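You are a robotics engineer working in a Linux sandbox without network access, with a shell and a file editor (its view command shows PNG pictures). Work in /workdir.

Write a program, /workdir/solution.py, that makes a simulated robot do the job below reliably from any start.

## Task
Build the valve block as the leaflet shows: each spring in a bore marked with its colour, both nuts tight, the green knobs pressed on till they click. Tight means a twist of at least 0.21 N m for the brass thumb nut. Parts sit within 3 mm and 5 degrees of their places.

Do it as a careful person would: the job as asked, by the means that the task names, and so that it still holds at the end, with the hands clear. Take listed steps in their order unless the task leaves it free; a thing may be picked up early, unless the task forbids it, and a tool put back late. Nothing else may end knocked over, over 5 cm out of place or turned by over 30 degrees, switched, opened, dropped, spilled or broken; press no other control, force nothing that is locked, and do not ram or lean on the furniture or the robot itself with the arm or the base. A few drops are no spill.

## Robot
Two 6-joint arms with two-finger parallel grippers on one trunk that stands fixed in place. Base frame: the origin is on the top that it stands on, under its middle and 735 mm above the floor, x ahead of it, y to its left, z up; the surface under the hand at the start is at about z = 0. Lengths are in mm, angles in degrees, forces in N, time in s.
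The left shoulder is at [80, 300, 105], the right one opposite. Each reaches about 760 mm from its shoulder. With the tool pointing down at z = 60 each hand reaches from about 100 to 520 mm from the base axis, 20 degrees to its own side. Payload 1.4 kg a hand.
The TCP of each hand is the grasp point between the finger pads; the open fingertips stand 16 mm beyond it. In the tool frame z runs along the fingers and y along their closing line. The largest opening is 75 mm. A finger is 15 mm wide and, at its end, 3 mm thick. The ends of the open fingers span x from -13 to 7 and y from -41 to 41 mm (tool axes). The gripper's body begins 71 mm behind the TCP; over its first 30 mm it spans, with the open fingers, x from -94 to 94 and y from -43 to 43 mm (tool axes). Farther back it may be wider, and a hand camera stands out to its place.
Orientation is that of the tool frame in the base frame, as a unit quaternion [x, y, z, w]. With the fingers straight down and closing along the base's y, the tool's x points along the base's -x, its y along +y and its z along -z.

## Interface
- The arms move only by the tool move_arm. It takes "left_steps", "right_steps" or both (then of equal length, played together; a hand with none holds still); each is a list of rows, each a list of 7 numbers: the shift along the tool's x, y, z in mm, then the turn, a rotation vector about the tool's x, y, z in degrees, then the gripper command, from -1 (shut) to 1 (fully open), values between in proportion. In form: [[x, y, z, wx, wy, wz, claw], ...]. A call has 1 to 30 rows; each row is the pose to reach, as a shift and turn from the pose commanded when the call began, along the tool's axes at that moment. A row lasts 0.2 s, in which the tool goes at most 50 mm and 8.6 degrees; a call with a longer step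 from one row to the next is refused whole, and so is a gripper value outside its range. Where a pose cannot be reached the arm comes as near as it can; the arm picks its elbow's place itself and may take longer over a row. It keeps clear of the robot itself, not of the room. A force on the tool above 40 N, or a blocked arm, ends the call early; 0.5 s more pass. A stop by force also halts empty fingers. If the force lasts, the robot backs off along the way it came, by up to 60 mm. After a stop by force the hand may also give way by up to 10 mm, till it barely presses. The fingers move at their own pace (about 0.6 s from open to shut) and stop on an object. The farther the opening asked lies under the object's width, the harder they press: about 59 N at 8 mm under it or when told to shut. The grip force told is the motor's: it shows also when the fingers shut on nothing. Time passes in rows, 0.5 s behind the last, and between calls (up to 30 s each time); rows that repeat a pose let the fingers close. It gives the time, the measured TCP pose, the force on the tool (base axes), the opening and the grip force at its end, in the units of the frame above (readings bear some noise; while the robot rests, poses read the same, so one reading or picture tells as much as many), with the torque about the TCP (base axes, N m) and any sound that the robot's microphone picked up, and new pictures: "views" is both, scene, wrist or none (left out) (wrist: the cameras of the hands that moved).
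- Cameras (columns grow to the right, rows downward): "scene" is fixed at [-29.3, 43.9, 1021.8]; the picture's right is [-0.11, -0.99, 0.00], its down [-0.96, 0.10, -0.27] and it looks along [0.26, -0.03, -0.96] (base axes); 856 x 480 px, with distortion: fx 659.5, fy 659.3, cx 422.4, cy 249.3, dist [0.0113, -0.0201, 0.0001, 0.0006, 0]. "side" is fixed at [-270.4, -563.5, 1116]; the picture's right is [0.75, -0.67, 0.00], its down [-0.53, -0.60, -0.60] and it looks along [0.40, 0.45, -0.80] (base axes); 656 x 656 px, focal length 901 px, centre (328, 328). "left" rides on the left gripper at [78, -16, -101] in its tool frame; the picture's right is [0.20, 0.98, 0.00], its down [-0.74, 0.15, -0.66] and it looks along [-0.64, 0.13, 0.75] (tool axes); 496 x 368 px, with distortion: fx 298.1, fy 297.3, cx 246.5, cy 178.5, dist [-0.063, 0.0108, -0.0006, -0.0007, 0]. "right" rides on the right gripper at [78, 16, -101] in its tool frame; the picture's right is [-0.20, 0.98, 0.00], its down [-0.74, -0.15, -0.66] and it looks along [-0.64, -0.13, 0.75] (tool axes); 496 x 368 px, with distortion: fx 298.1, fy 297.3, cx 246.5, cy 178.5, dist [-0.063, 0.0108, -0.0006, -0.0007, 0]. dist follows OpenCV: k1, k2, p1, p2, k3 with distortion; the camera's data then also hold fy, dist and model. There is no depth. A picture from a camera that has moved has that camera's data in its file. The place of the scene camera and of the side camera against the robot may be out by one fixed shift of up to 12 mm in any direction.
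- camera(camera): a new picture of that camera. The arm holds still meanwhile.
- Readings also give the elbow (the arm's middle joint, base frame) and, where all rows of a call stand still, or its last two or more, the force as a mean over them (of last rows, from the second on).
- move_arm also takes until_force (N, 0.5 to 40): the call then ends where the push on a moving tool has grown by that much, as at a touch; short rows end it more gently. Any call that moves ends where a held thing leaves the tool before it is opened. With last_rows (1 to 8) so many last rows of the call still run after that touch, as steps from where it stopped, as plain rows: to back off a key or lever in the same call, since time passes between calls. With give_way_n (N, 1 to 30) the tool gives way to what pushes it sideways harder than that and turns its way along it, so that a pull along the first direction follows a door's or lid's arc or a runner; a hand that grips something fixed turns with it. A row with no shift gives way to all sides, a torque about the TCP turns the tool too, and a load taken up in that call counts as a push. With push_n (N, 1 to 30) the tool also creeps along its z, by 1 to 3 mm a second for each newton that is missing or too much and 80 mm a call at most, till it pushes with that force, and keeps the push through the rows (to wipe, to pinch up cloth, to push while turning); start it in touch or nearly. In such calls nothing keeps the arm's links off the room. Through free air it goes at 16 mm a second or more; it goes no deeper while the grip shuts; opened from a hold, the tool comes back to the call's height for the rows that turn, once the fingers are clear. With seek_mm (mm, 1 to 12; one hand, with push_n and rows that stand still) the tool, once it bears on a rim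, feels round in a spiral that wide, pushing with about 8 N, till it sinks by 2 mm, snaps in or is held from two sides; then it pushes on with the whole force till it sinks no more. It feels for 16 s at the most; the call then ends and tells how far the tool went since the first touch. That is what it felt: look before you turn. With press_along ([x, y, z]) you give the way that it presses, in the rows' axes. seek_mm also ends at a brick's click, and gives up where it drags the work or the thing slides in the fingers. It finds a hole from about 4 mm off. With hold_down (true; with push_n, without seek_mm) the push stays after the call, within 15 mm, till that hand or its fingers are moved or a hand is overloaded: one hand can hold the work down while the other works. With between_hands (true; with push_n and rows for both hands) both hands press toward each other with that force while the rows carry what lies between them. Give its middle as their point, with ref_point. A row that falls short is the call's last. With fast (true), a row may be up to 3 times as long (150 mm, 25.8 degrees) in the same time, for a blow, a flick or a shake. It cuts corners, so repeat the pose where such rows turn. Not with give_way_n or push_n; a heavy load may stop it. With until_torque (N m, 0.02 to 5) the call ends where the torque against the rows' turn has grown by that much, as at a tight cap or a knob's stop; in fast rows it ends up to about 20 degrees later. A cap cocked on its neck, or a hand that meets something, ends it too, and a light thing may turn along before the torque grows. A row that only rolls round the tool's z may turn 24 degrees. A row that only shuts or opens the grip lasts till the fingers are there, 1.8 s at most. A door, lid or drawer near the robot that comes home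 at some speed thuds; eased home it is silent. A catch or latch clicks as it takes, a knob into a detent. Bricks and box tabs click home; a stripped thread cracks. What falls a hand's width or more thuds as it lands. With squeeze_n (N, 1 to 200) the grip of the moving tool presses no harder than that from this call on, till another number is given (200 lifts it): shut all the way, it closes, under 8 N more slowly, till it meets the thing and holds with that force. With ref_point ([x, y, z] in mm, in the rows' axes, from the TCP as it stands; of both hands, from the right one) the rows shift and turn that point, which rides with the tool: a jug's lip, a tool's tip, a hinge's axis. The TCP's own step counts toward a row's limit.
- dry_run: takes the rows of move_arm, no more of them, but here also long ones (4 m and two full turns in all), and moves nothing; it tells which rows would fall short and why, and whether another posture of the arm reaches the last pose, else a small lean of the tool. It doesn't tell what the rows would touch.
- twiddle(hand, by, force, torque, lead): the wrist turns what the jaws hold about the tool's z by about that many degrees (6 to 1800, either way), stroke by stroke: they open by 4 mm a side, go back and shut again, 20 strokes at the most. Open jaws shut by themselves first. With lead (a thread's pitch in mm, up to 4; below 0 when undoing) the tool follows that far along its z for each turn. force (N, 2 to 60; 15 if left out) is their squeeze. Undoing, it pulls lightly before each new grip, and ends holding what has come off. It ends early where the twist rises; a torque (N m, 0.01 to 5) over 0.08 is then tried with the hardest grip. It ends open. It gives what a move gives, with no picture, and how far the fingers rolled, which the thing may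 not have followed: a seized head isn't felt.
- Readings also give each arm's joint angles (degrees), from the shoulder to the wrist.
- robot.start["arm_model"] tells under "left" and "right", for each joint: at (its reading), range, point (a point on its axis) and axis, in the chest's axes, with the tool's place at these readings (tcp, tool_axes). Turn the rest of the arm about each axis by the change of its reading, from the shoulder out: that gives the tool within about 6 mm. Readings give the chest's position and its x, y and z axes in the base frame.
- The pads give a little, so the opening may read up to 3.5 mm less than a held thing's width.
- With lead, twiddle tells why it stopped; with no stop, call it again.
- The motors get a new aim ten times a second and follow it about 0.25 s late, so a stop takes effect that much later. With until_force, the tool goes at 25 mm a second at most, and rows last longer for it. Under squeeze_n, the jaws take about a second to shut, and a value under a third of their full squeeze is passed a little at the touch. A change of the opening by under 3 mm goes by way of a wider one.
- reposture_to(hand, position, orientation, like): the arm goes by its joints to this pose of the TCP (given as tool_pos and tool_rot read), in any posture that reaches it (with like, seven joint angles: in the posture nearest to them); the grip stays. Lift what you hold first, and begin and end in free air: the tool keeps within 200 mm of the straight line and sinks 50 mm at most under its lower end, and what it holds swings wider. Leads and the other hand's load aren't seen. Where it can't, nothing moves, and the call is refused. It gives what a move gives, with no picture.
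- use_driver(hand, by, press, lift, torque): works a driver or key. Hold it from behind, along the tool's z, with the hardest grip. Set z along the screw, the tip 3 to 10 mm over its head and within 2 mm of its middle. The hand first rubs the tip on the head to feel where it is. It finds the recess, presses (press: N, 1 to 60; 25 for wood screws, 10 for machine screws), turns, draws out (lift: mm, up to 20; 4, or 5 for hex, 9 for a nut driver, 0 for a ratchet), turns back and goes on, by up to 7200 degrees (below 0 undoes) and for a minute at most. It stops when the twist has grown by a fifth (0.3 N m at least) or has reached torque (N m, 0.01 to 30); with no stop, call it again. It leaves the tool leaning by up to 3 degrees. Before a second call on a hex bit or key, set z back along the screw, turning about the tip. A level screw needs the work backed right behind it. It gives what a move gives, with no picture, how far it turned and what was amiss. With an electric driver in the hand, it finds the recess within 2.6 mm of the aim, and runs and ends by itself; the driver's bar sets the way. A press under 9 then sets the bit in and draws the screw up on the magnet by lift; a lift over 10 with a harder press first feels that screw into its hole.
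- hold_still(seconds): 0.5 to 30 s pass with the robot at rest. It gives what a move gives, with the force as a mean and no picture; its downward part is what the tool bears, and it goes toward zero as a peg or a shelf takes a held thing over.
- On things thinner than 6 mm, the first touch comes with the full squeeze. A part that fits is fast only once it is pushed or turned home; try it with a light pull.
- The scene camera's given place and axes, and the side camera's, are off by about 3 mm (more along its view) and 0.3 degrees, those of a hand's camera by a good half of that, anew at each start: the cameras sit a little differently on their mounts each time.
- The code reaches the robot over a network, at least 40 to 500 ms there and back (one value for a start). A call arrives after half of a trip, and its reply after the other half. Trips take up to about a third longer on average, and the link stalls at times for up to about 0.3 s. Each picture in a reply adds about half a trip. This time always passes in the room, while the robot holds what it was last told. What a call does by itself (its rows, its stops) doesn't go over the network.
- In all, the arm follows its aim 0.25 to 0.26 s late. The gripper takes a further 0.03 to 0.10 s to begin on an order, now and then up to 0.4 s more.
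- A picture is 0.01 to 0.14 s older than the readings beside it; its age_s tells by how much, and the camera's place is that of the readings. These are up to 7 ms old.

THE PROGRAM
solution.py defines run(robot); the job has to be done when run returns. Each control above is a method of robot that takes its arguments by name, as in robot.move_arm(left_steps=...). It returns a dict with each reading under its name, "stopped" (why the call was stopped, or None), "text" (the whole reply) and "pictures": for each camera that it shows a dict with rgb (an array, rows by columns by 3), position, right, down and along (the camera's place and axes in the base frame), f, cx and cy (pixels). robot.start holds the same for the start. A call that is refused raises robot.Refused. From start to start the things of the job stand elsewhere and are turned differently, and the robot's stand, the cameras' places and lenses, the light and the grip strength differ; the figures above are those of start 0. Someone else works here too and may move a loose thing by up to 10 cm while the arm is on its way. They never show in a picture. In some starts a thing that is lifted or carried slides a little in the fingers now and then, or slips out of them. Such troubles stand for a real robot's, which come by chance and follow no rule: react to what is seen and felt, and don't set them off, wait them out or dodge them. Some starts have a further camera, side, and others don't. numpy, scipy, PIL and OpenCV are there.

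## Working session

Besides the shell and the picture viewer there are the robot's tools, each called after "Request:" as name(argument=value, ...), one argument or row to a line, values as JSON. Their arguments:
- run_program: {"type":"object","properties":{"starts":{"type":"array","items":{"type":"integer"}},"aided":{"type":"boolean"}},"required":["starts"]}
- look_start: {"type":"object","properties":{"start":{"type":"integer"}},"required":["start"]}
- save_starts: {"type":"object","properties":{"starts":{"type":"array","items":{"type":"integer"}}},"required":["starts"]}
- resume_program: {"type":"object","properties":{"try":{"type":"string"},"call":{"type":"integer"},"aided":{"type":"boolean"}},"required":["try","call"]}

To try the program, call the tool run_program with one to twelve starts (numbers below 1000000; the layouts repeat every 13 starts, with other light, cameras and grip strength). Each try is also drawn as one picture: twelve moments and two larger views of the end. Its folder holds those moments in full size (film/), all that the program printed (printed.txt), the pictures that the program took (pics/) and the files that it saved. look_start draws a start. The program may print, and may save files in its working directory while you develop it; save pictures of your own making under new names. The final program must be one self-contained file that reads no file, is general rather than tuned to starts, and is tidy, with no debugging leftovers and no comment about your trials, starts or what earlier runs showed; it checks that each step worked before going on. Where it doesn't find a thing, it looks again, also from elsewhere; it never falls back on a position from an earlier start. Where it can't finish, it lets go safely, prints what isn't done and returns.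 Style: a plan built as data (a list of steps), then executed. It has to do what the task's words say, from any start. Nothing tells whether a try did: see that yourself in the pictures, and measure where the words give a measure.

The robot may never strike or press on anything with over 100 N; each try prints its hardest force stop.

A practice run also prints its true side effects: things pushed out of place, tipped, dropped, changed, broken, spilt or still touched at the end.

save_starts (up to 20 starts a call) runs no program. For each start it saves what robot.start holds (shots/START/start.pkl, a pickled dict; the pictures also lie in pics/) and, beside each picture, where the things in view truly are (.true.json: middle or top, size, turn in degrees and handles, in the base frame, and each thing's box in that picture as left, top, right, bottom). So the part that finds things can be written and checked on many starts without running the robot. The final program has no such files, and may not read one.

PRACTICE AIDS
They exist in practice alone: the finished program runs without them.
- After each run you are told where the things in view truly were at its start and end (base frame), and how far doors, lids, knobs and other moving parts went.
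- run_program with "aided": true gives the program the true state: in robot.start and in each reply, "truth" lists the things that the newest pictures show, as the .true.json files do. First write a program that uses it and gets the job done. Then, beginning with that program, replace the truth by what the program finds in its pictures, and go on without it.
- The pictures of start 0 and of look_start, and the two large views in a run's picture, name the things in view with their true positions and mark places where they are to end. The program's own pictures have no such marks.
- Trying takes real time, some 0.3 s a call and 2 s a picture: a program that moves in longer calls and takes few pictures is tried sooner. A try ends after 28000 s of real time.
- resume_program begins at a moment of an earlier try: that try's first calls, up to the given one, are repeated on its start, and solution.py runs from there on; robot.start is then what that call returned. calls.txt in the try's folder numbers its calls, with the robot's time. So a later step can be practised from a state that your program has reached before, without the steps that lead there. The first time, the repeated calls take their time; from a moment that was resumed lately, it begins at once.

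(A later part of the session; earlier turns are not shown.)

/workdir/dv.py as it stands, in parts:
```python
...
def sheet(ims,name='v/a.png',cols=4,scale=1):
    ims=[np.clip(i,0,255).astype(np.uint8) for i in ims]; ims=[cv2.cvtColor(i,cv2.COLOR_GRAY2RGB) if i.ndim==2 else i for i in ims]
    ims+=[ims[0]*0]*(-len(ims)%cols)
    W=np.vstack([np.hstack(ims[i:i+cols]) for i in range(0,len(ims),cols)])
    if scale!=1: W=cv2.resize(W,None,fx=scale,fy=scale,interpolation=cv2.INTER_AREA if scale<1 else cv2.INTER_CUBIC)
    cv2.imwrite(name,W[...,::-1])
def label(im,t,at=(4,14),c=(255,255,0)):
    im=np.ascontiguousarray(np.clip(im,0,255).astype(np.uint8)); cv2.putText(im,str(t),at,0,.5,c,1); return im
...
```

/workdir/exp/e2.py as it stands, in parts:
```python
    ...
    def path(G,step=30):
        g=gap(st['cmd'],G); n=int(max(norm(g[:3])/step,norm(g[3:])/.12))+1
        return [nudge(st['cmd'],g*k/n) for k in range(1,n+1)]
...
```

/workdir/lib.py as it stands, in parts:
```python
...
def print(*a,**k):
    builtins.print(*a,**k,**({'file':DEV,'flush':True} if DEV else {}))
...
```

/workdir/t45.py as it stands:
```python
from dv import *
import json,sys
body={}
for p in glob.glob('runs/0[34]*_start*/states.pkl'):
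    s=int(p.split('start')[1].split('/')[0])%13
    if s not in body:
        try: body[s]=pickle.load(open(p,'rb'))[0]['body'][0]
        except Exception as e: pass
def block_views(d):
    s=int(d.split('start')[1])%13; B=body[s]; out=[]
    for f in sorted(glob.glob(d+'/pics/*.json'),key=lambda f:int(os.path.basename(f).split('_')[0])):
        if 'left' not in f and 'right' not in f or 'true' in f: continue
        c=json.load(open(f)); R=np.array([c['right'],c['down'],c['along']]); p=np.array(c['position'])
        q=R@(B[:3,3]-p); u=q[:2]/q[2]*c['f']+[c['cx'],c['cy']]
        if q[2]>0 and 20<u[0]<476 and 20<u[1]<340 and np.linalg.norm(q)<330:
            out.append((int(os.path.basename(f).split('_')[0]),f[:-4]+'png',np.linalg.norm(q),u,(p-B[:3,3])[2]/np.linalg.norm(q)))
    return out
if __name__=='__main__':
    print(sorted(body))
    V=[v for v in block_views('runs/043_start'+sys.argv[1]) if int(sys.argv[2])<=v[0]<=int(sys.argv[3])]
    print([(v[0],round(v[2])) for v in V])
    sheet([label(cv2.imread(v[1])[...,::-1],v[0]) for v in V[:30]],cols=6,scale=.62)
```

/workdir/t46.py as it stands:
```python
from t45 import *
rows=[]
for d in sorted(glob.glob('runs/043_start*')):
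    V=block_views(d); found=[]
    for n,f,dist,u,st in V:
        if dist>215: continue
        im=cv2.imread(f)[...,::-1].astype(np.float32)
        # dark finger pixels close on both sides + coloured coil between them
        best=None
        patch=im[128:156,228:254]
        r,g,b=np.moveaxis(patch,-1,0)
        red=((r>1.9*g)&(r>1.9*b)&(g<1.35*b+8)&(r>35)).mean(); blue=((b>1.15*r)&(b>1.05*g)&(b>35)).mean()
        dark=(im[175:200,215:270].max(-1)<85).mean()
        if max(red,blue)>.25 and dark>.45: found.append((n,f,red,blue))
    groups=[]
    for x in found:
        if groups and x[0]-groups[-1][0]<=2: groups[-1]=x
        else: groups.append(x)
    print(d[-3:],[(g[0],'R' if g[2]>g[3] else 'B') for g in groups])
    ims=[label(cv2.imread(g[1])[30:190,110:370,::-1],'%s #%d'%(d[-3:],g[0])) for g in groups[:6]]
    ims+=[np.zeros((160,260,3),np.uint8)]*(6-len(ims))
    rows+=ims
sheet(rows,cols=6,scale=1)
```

```bash
cd /workdir && cmp solution.py old/final_044.py && cmp solution.py runs/044_start141/solution.py && echo same
for d in runs/044_start*; do echo $d: $(tr '\n' '|' < $d/printed.txt); done
sed -i 's/043_start/044_start/' t46.py t45.py && python3 t46.py && cp v/a.png v/springs.png && python3 - <<'E'
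from t45 import *
ims=[]
for d in sorted(glob.glob('runs/044_start*')):
    v=block_views(d)[-1]
    ims.append(label(cv2.imread(v[1])[:250,:,::-1],'%s #%d'%(d[-3:],v[0])))
sheet(ims,'v/last.png',cols=3,scale=1.1)
ims=[]
for d in sorted(glob.glob('runs/044_start*')):
    f=sorted(glob.glob(d+'/film/*.png'))[-1]
    ims.append(label(cv2.imread(f)[...,::-1],d[-3:]))
sheet(ims,'v/ends.png',cols=3,scale=.9)
E
```

```text
same
runs/044_start117: put in the blue spring: no blue spring is to be seen|press on the knob: no knob is to be seen|The valve block is built.|
runs/044_start118: The valve block is built.|
runs/044_start119: The valve block is built.|
runs/044_start120: put in the liner: the liner is not where it was|The valve block is built.|
runs/044_start121: press on the knob: the fingers missed the knob|The valve block is built.|
runs/044_start122: The valve block is built.|
runs/044_start123: lay on the gasket: the cover is not where it was|The valve block is built.|
runs/044_start124: The valve block is built.|
runs/044_start125: screw on the nut: the nut is not where it was|The valve block is built.|
runs/044_start126: The valve block is built.|
runs/044_start127: put in the liner: the liner is not where it was|press on the knob: the fingers missed the knob|The valve block is built.|
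runs/044_start141: The valve block is built.|
117 [(175, 'R'), (186, 'B'), (269, 'B'), (284, 'R')]
118 [(174, 'R'), (186, 'B'), (198, 'B'), (210, 'R')]
119 [(167, 'R'), (178, 'B'), (188, 'B'), (199, 'R')]
120 [(249, 'R'), (259, 'B'), (271, 'B'), (285, 'R')]
121 [(174, 'R'), (186, 'B'), (200, 'B'), (210, 'R')]
122 [(157, 'R'), (168, 'B'), (182, 'B'), (191, 'R')]
123 [(103, 'B'), (169, 'R'), (179, 'B'), (193, 'B'), (206, 'R')]
124 [(98, 'B'), (165, 'R'), (175, 'B'), (187, 'B'), (197, 'R')]
125 [(97, 'B'), (168, 'R'), (179, 'B'), (189, 'B'), (201, 'R')]
126 [(188, 'R'), (202, 'B'), (213, 'B'), (226, 'R')]
127 [(243, 'R'), (256, 'B'), (268, 'B'), (279, 'R')]
141 [(90, 'B'), (171, 'R'), (187, 'B'), (199, 'B'), (213, 'R')]
```

View /workdir/v/springs.png

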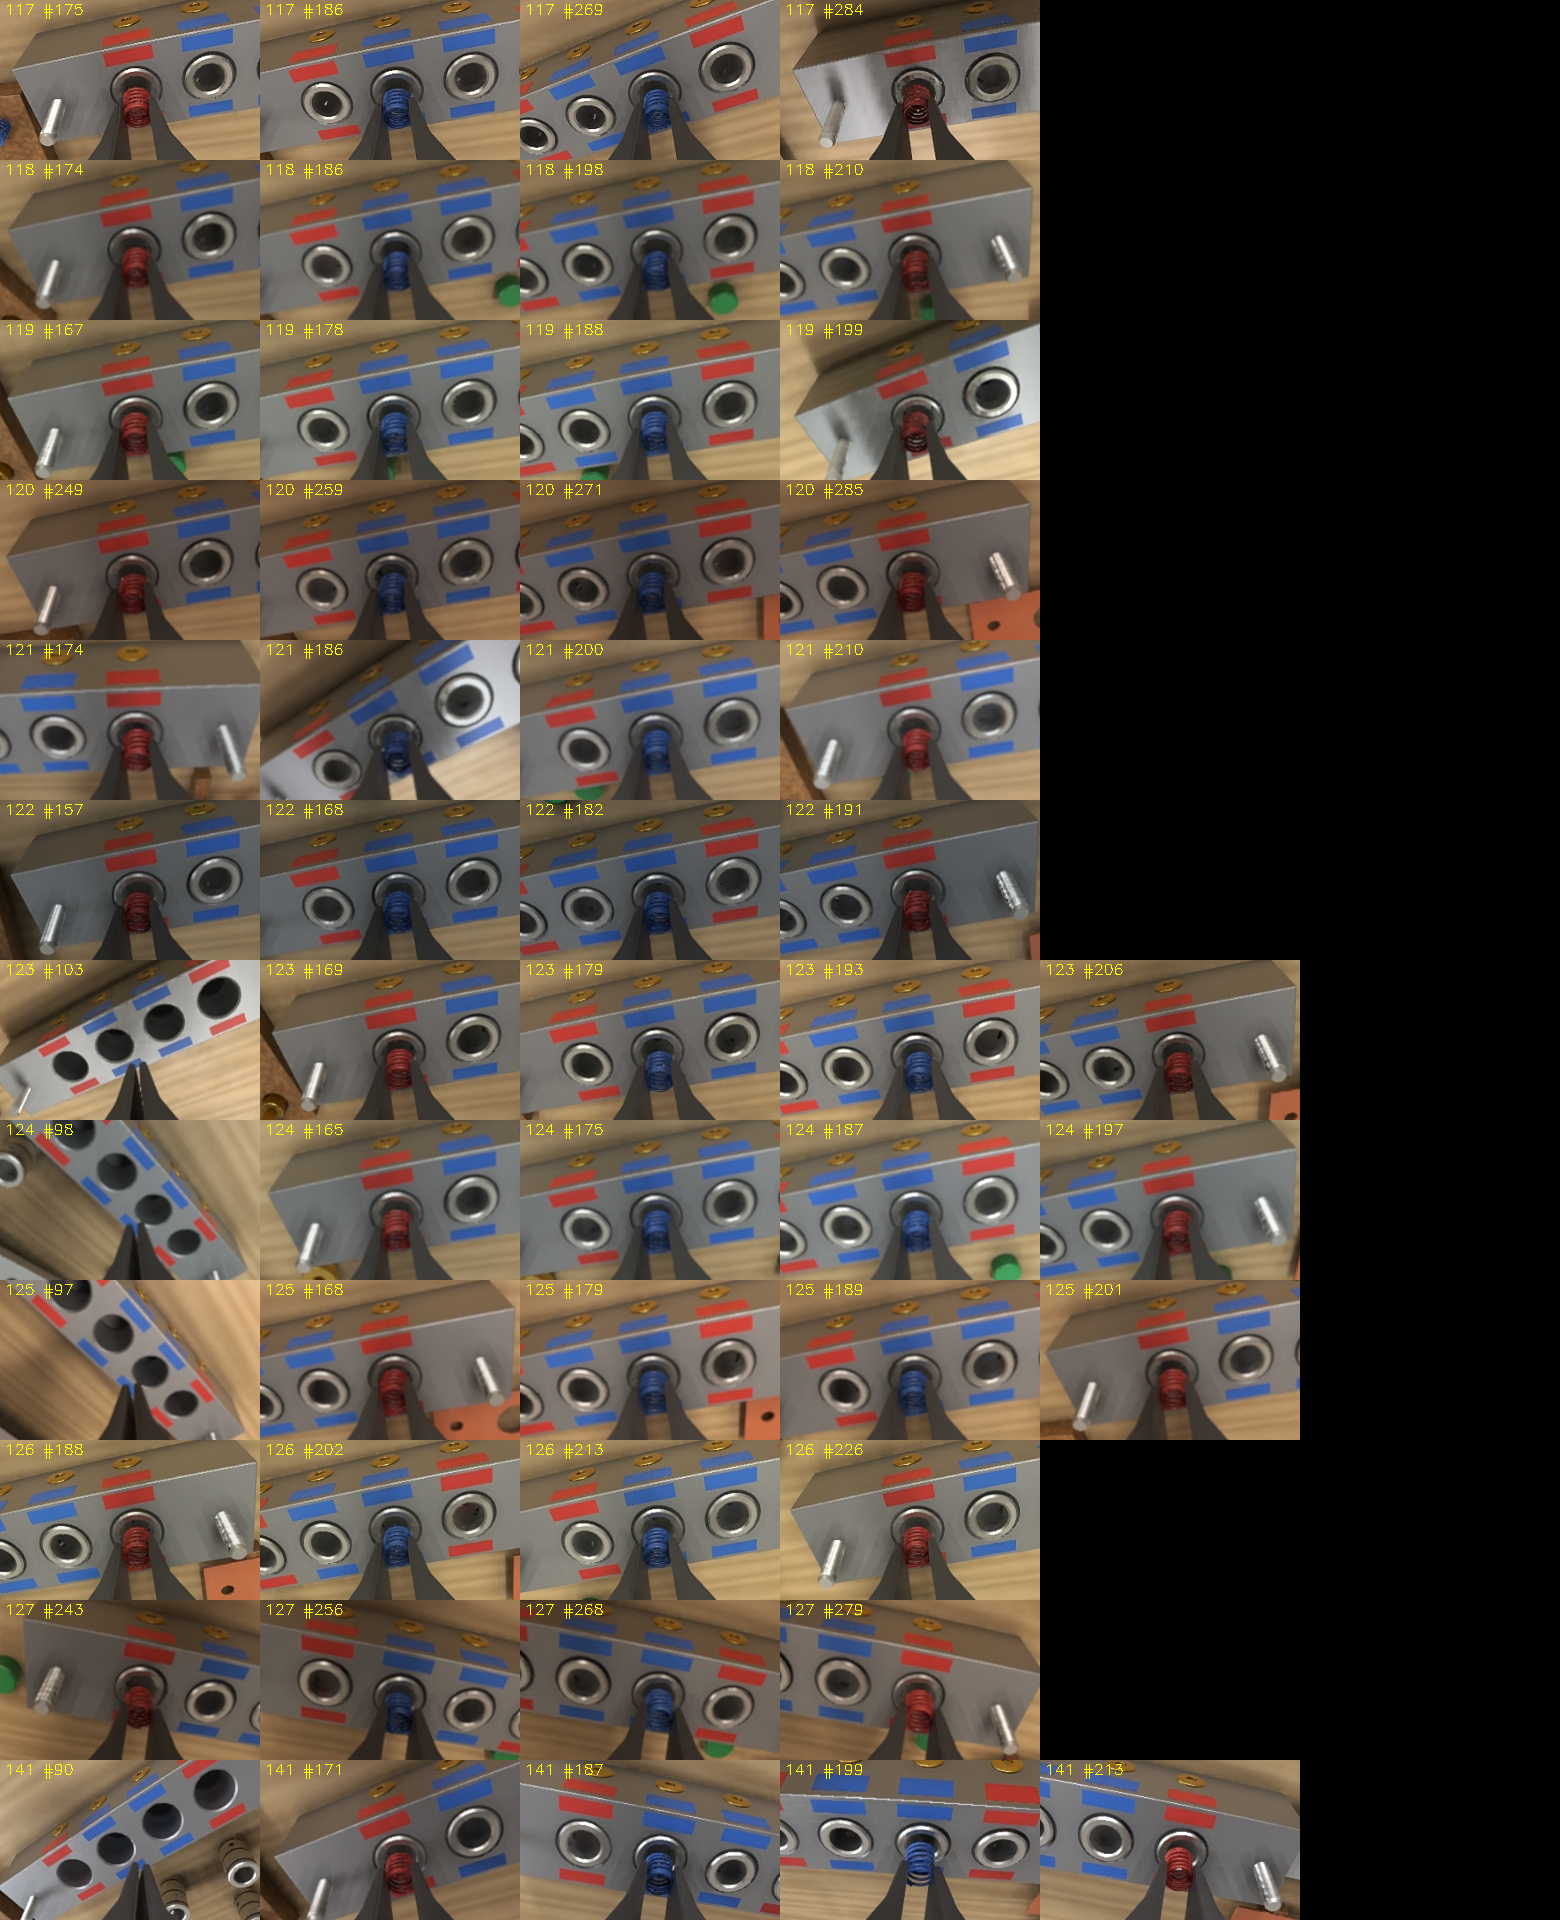

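View /workdir/v/last.png

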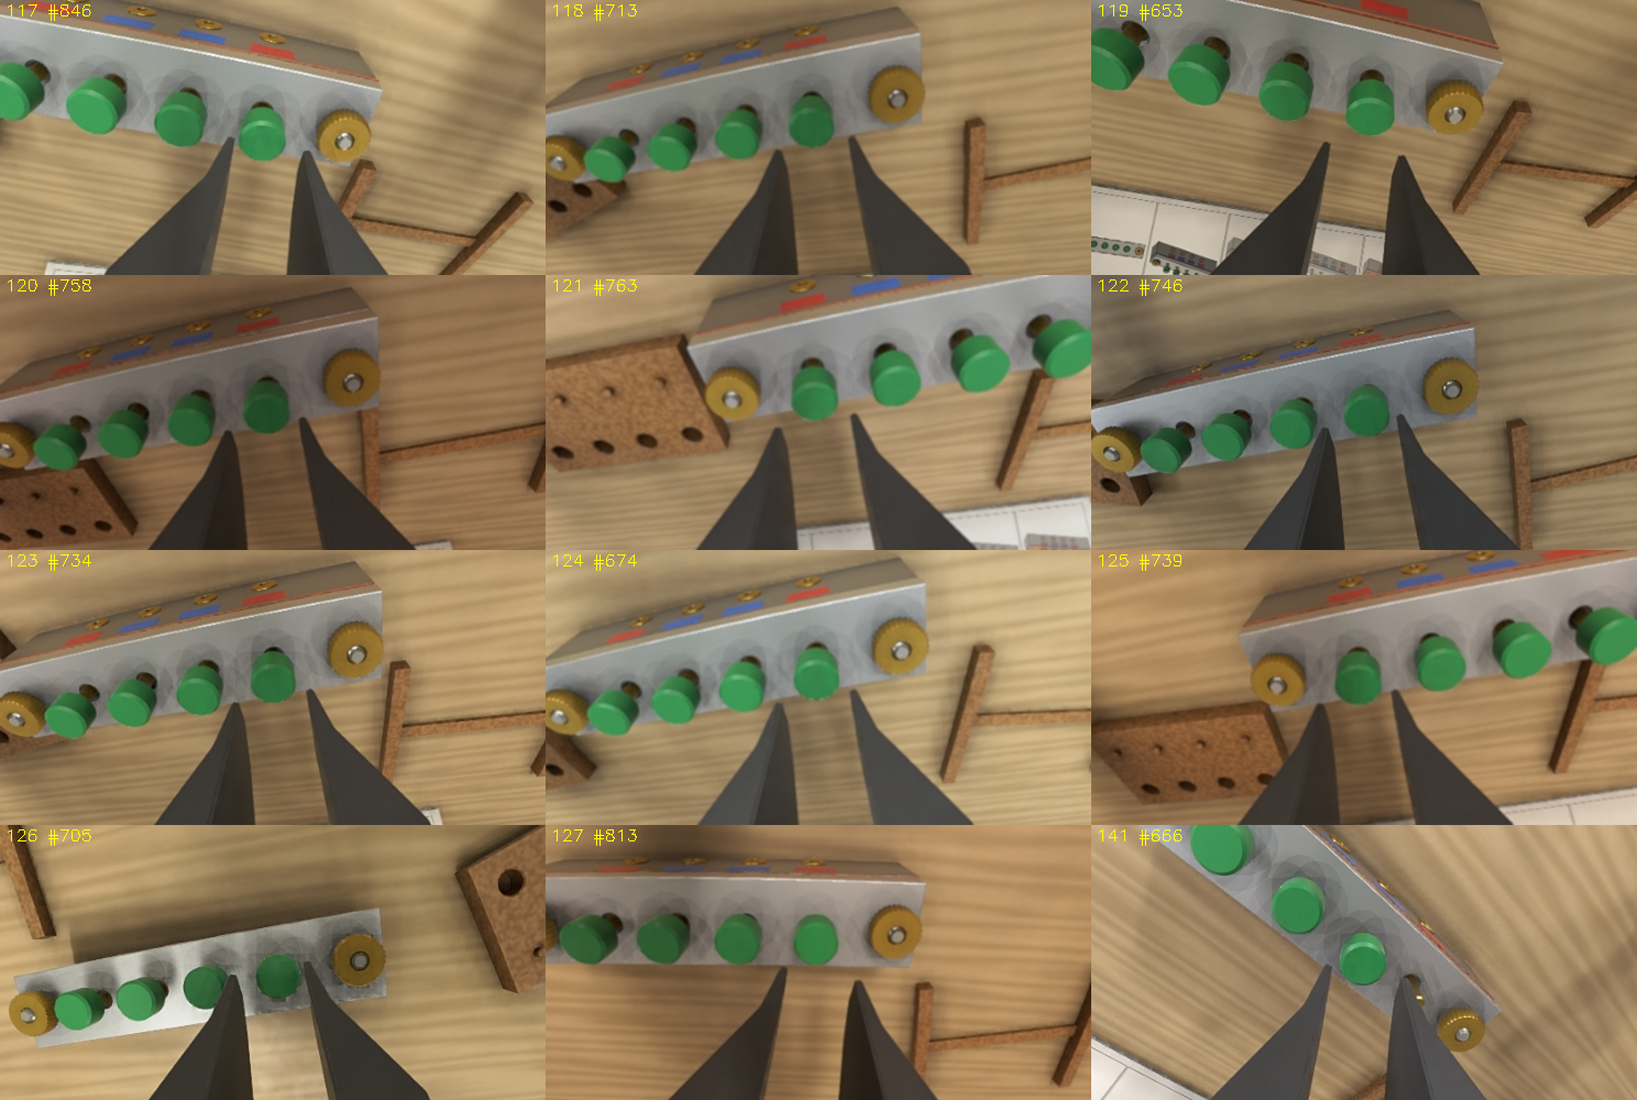

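View /workdir/v/ends.png

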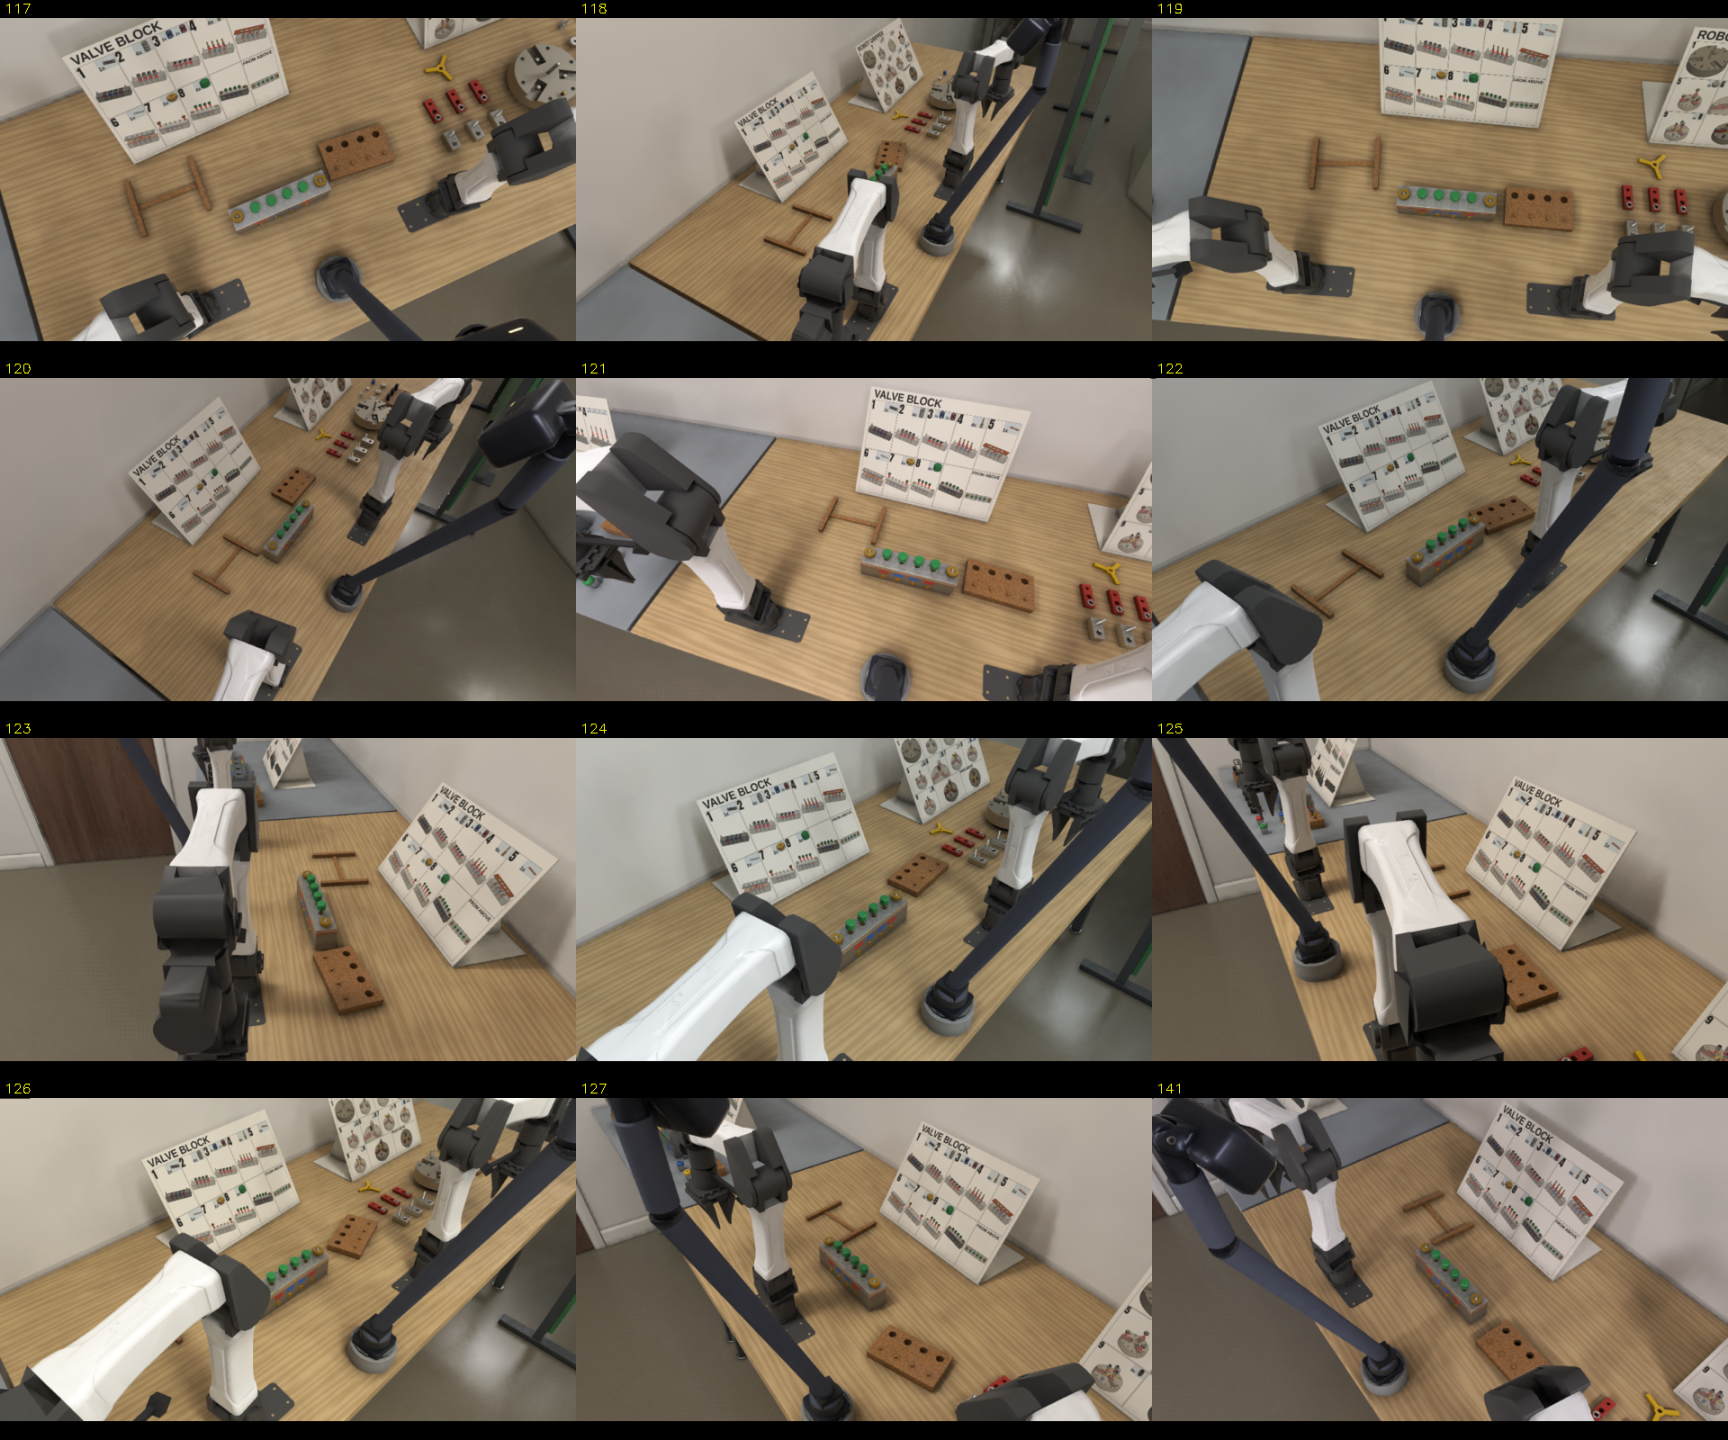

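```bash
cd /workdir && python3 - <<'E'
from t45 import *
def pics(s):
    return sorted([(int(os.path.basename(f).split('_')[0]),f) for f in glob.glob(f'runs/044_start{s}/pics/*.png') if 'left' in f or 'right' in f])
ims=[]
for n,f in pics(141)[-2:]: ims.append(label(cv2.imread(f)[...,::-1],'141 #%d'%n))
P=pics(125)
print([n for n,f in P[-22:]])
for n,f in [P[-13],P[-12],P[-11],P[-10],P[-9],P[-8]]: ims.append(label(cv2.imread(f)[...,::-1],'125 #%d'%n))
sheet(ims,'v/a.png',cols=4,scale=.8)
for s in (121,127):
    P=pics(s); ns=[n for n,f in P]
    print(s,ns[-95:])
E
```

```text
[552, 674, 678, 682, 683, 684, 691, 694, 697, 698, 699, 706, 707, 711, 712, 713, 722, 723, 729, 730, 731, 739]
121 [317, 321, 322, 324, 331, 336, 339, 341, 342, 347, 348, 472, 475, 478, 479, 480, 485, 487, 622, 626, 629, 630, 631, 640, 642, 646, 647, 649, 656, 657, 660, 661, 662, 672, 673, 674, 676, 678, 679, 687, 688, 689, 690, 691, 692, 693, 694, 695, 696, 697, 699, 700, 701, 702, 703, 704, 705, 706, 707, 708, 712, 713, 714, 716, 717, 718, 719, 720, 721, 722, 723, 724, 725, 726, 728, 729, 730, 731, 732, 733, 734, 735, 736, 737, 740, 741, 743, 746, 748, 749, 750, 753, 754, 755, 763]
127 [346, 347, 349, 350, 354, 355, 357, 363, 364, 368, 369, 371, 375, 376, 508, 509, 515, 516, 517, 520, 536, 537, 671, 673, 676, 677, 678, 688, 689, 693, 694, 695, 702, 703, 707, 708, 709, 719, 720, 731, 732, 733, 734, 735, 736, 737, 738, 739, 740, 741, 743, 744, 745, 746, 747, 748, 749, 750, 751, 752, 755, 756, 757, 760, 761, 762, 763, 764, 765, 766, 767, 768, 769, 770, 772, 773, 774, 775, 776, 777, 778, 779, 780, 781, 784, 785, 786, 790, 791, 792, 795, 801, 802, 803, 813]
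```

View /workdir/v/a.png

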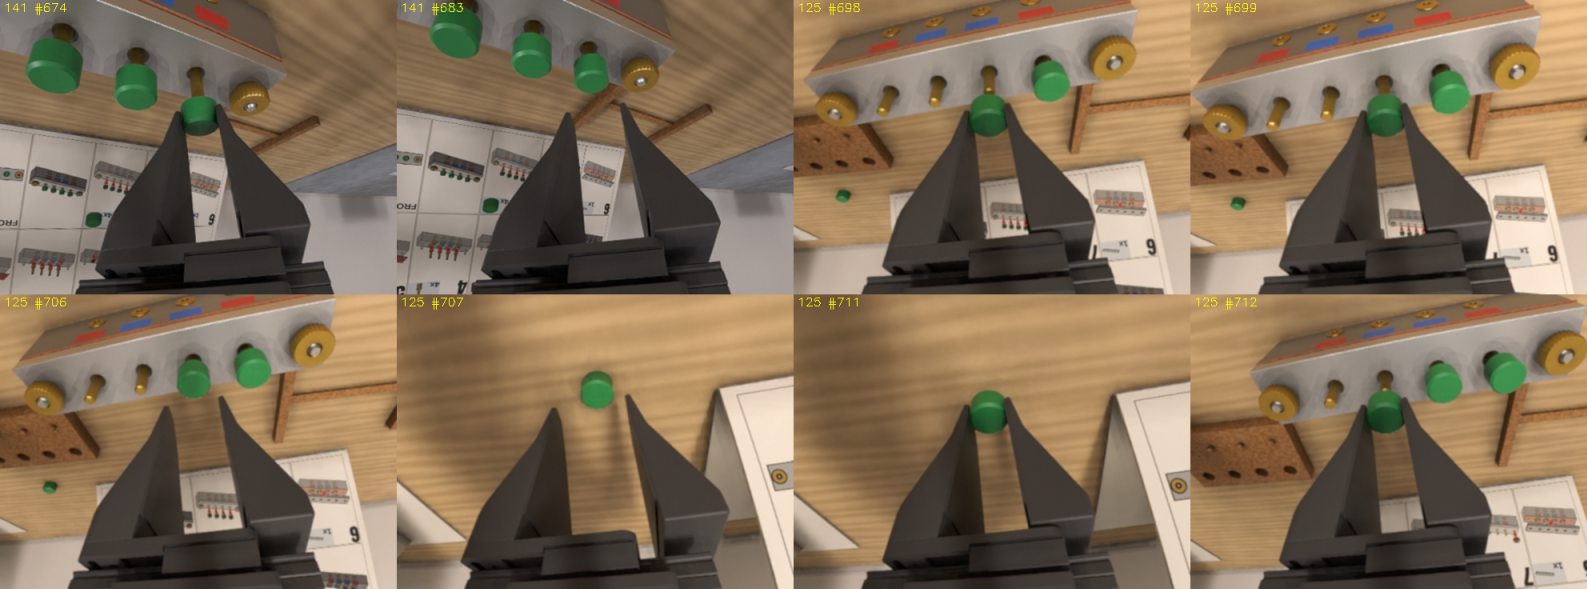

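```bash
cd /workdir && python3 - <<'E'
from t45 import *
ims=[]
for s,ns in ((121,(673,674,676,678,679,741,743,746,748,749,750,753)),(127,(709,719,720,731,784,785,786,790,791,792,795,801))):
    for n in ns:
        f=glob.glob(f'runs/044_start{s}/pics/{n}_*.png')[0]
        ims.append(label(cv2.imread(f)[20:260,90:410,::-1],'%d #%d %s'%(s,n,f.split('_')[-1][0])))
sheet(ims,'v/a.png',cols=6,scale=.95)
E
```

```text
(no output)
```

View /workdir/v/a.png

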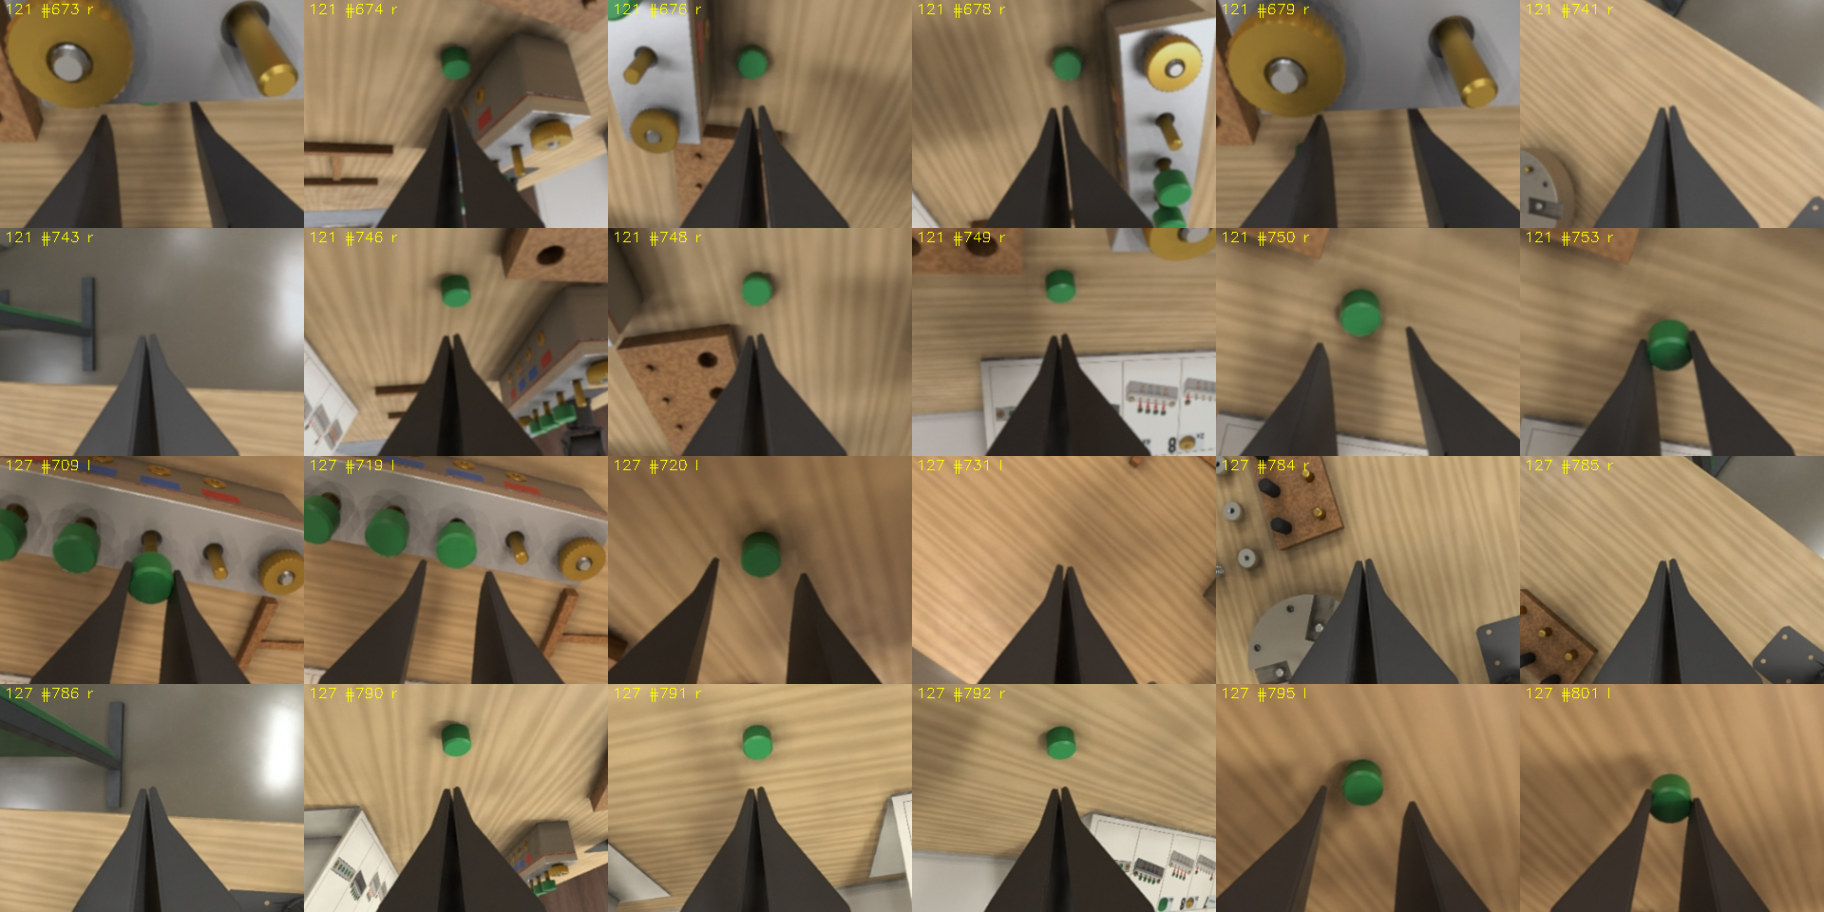

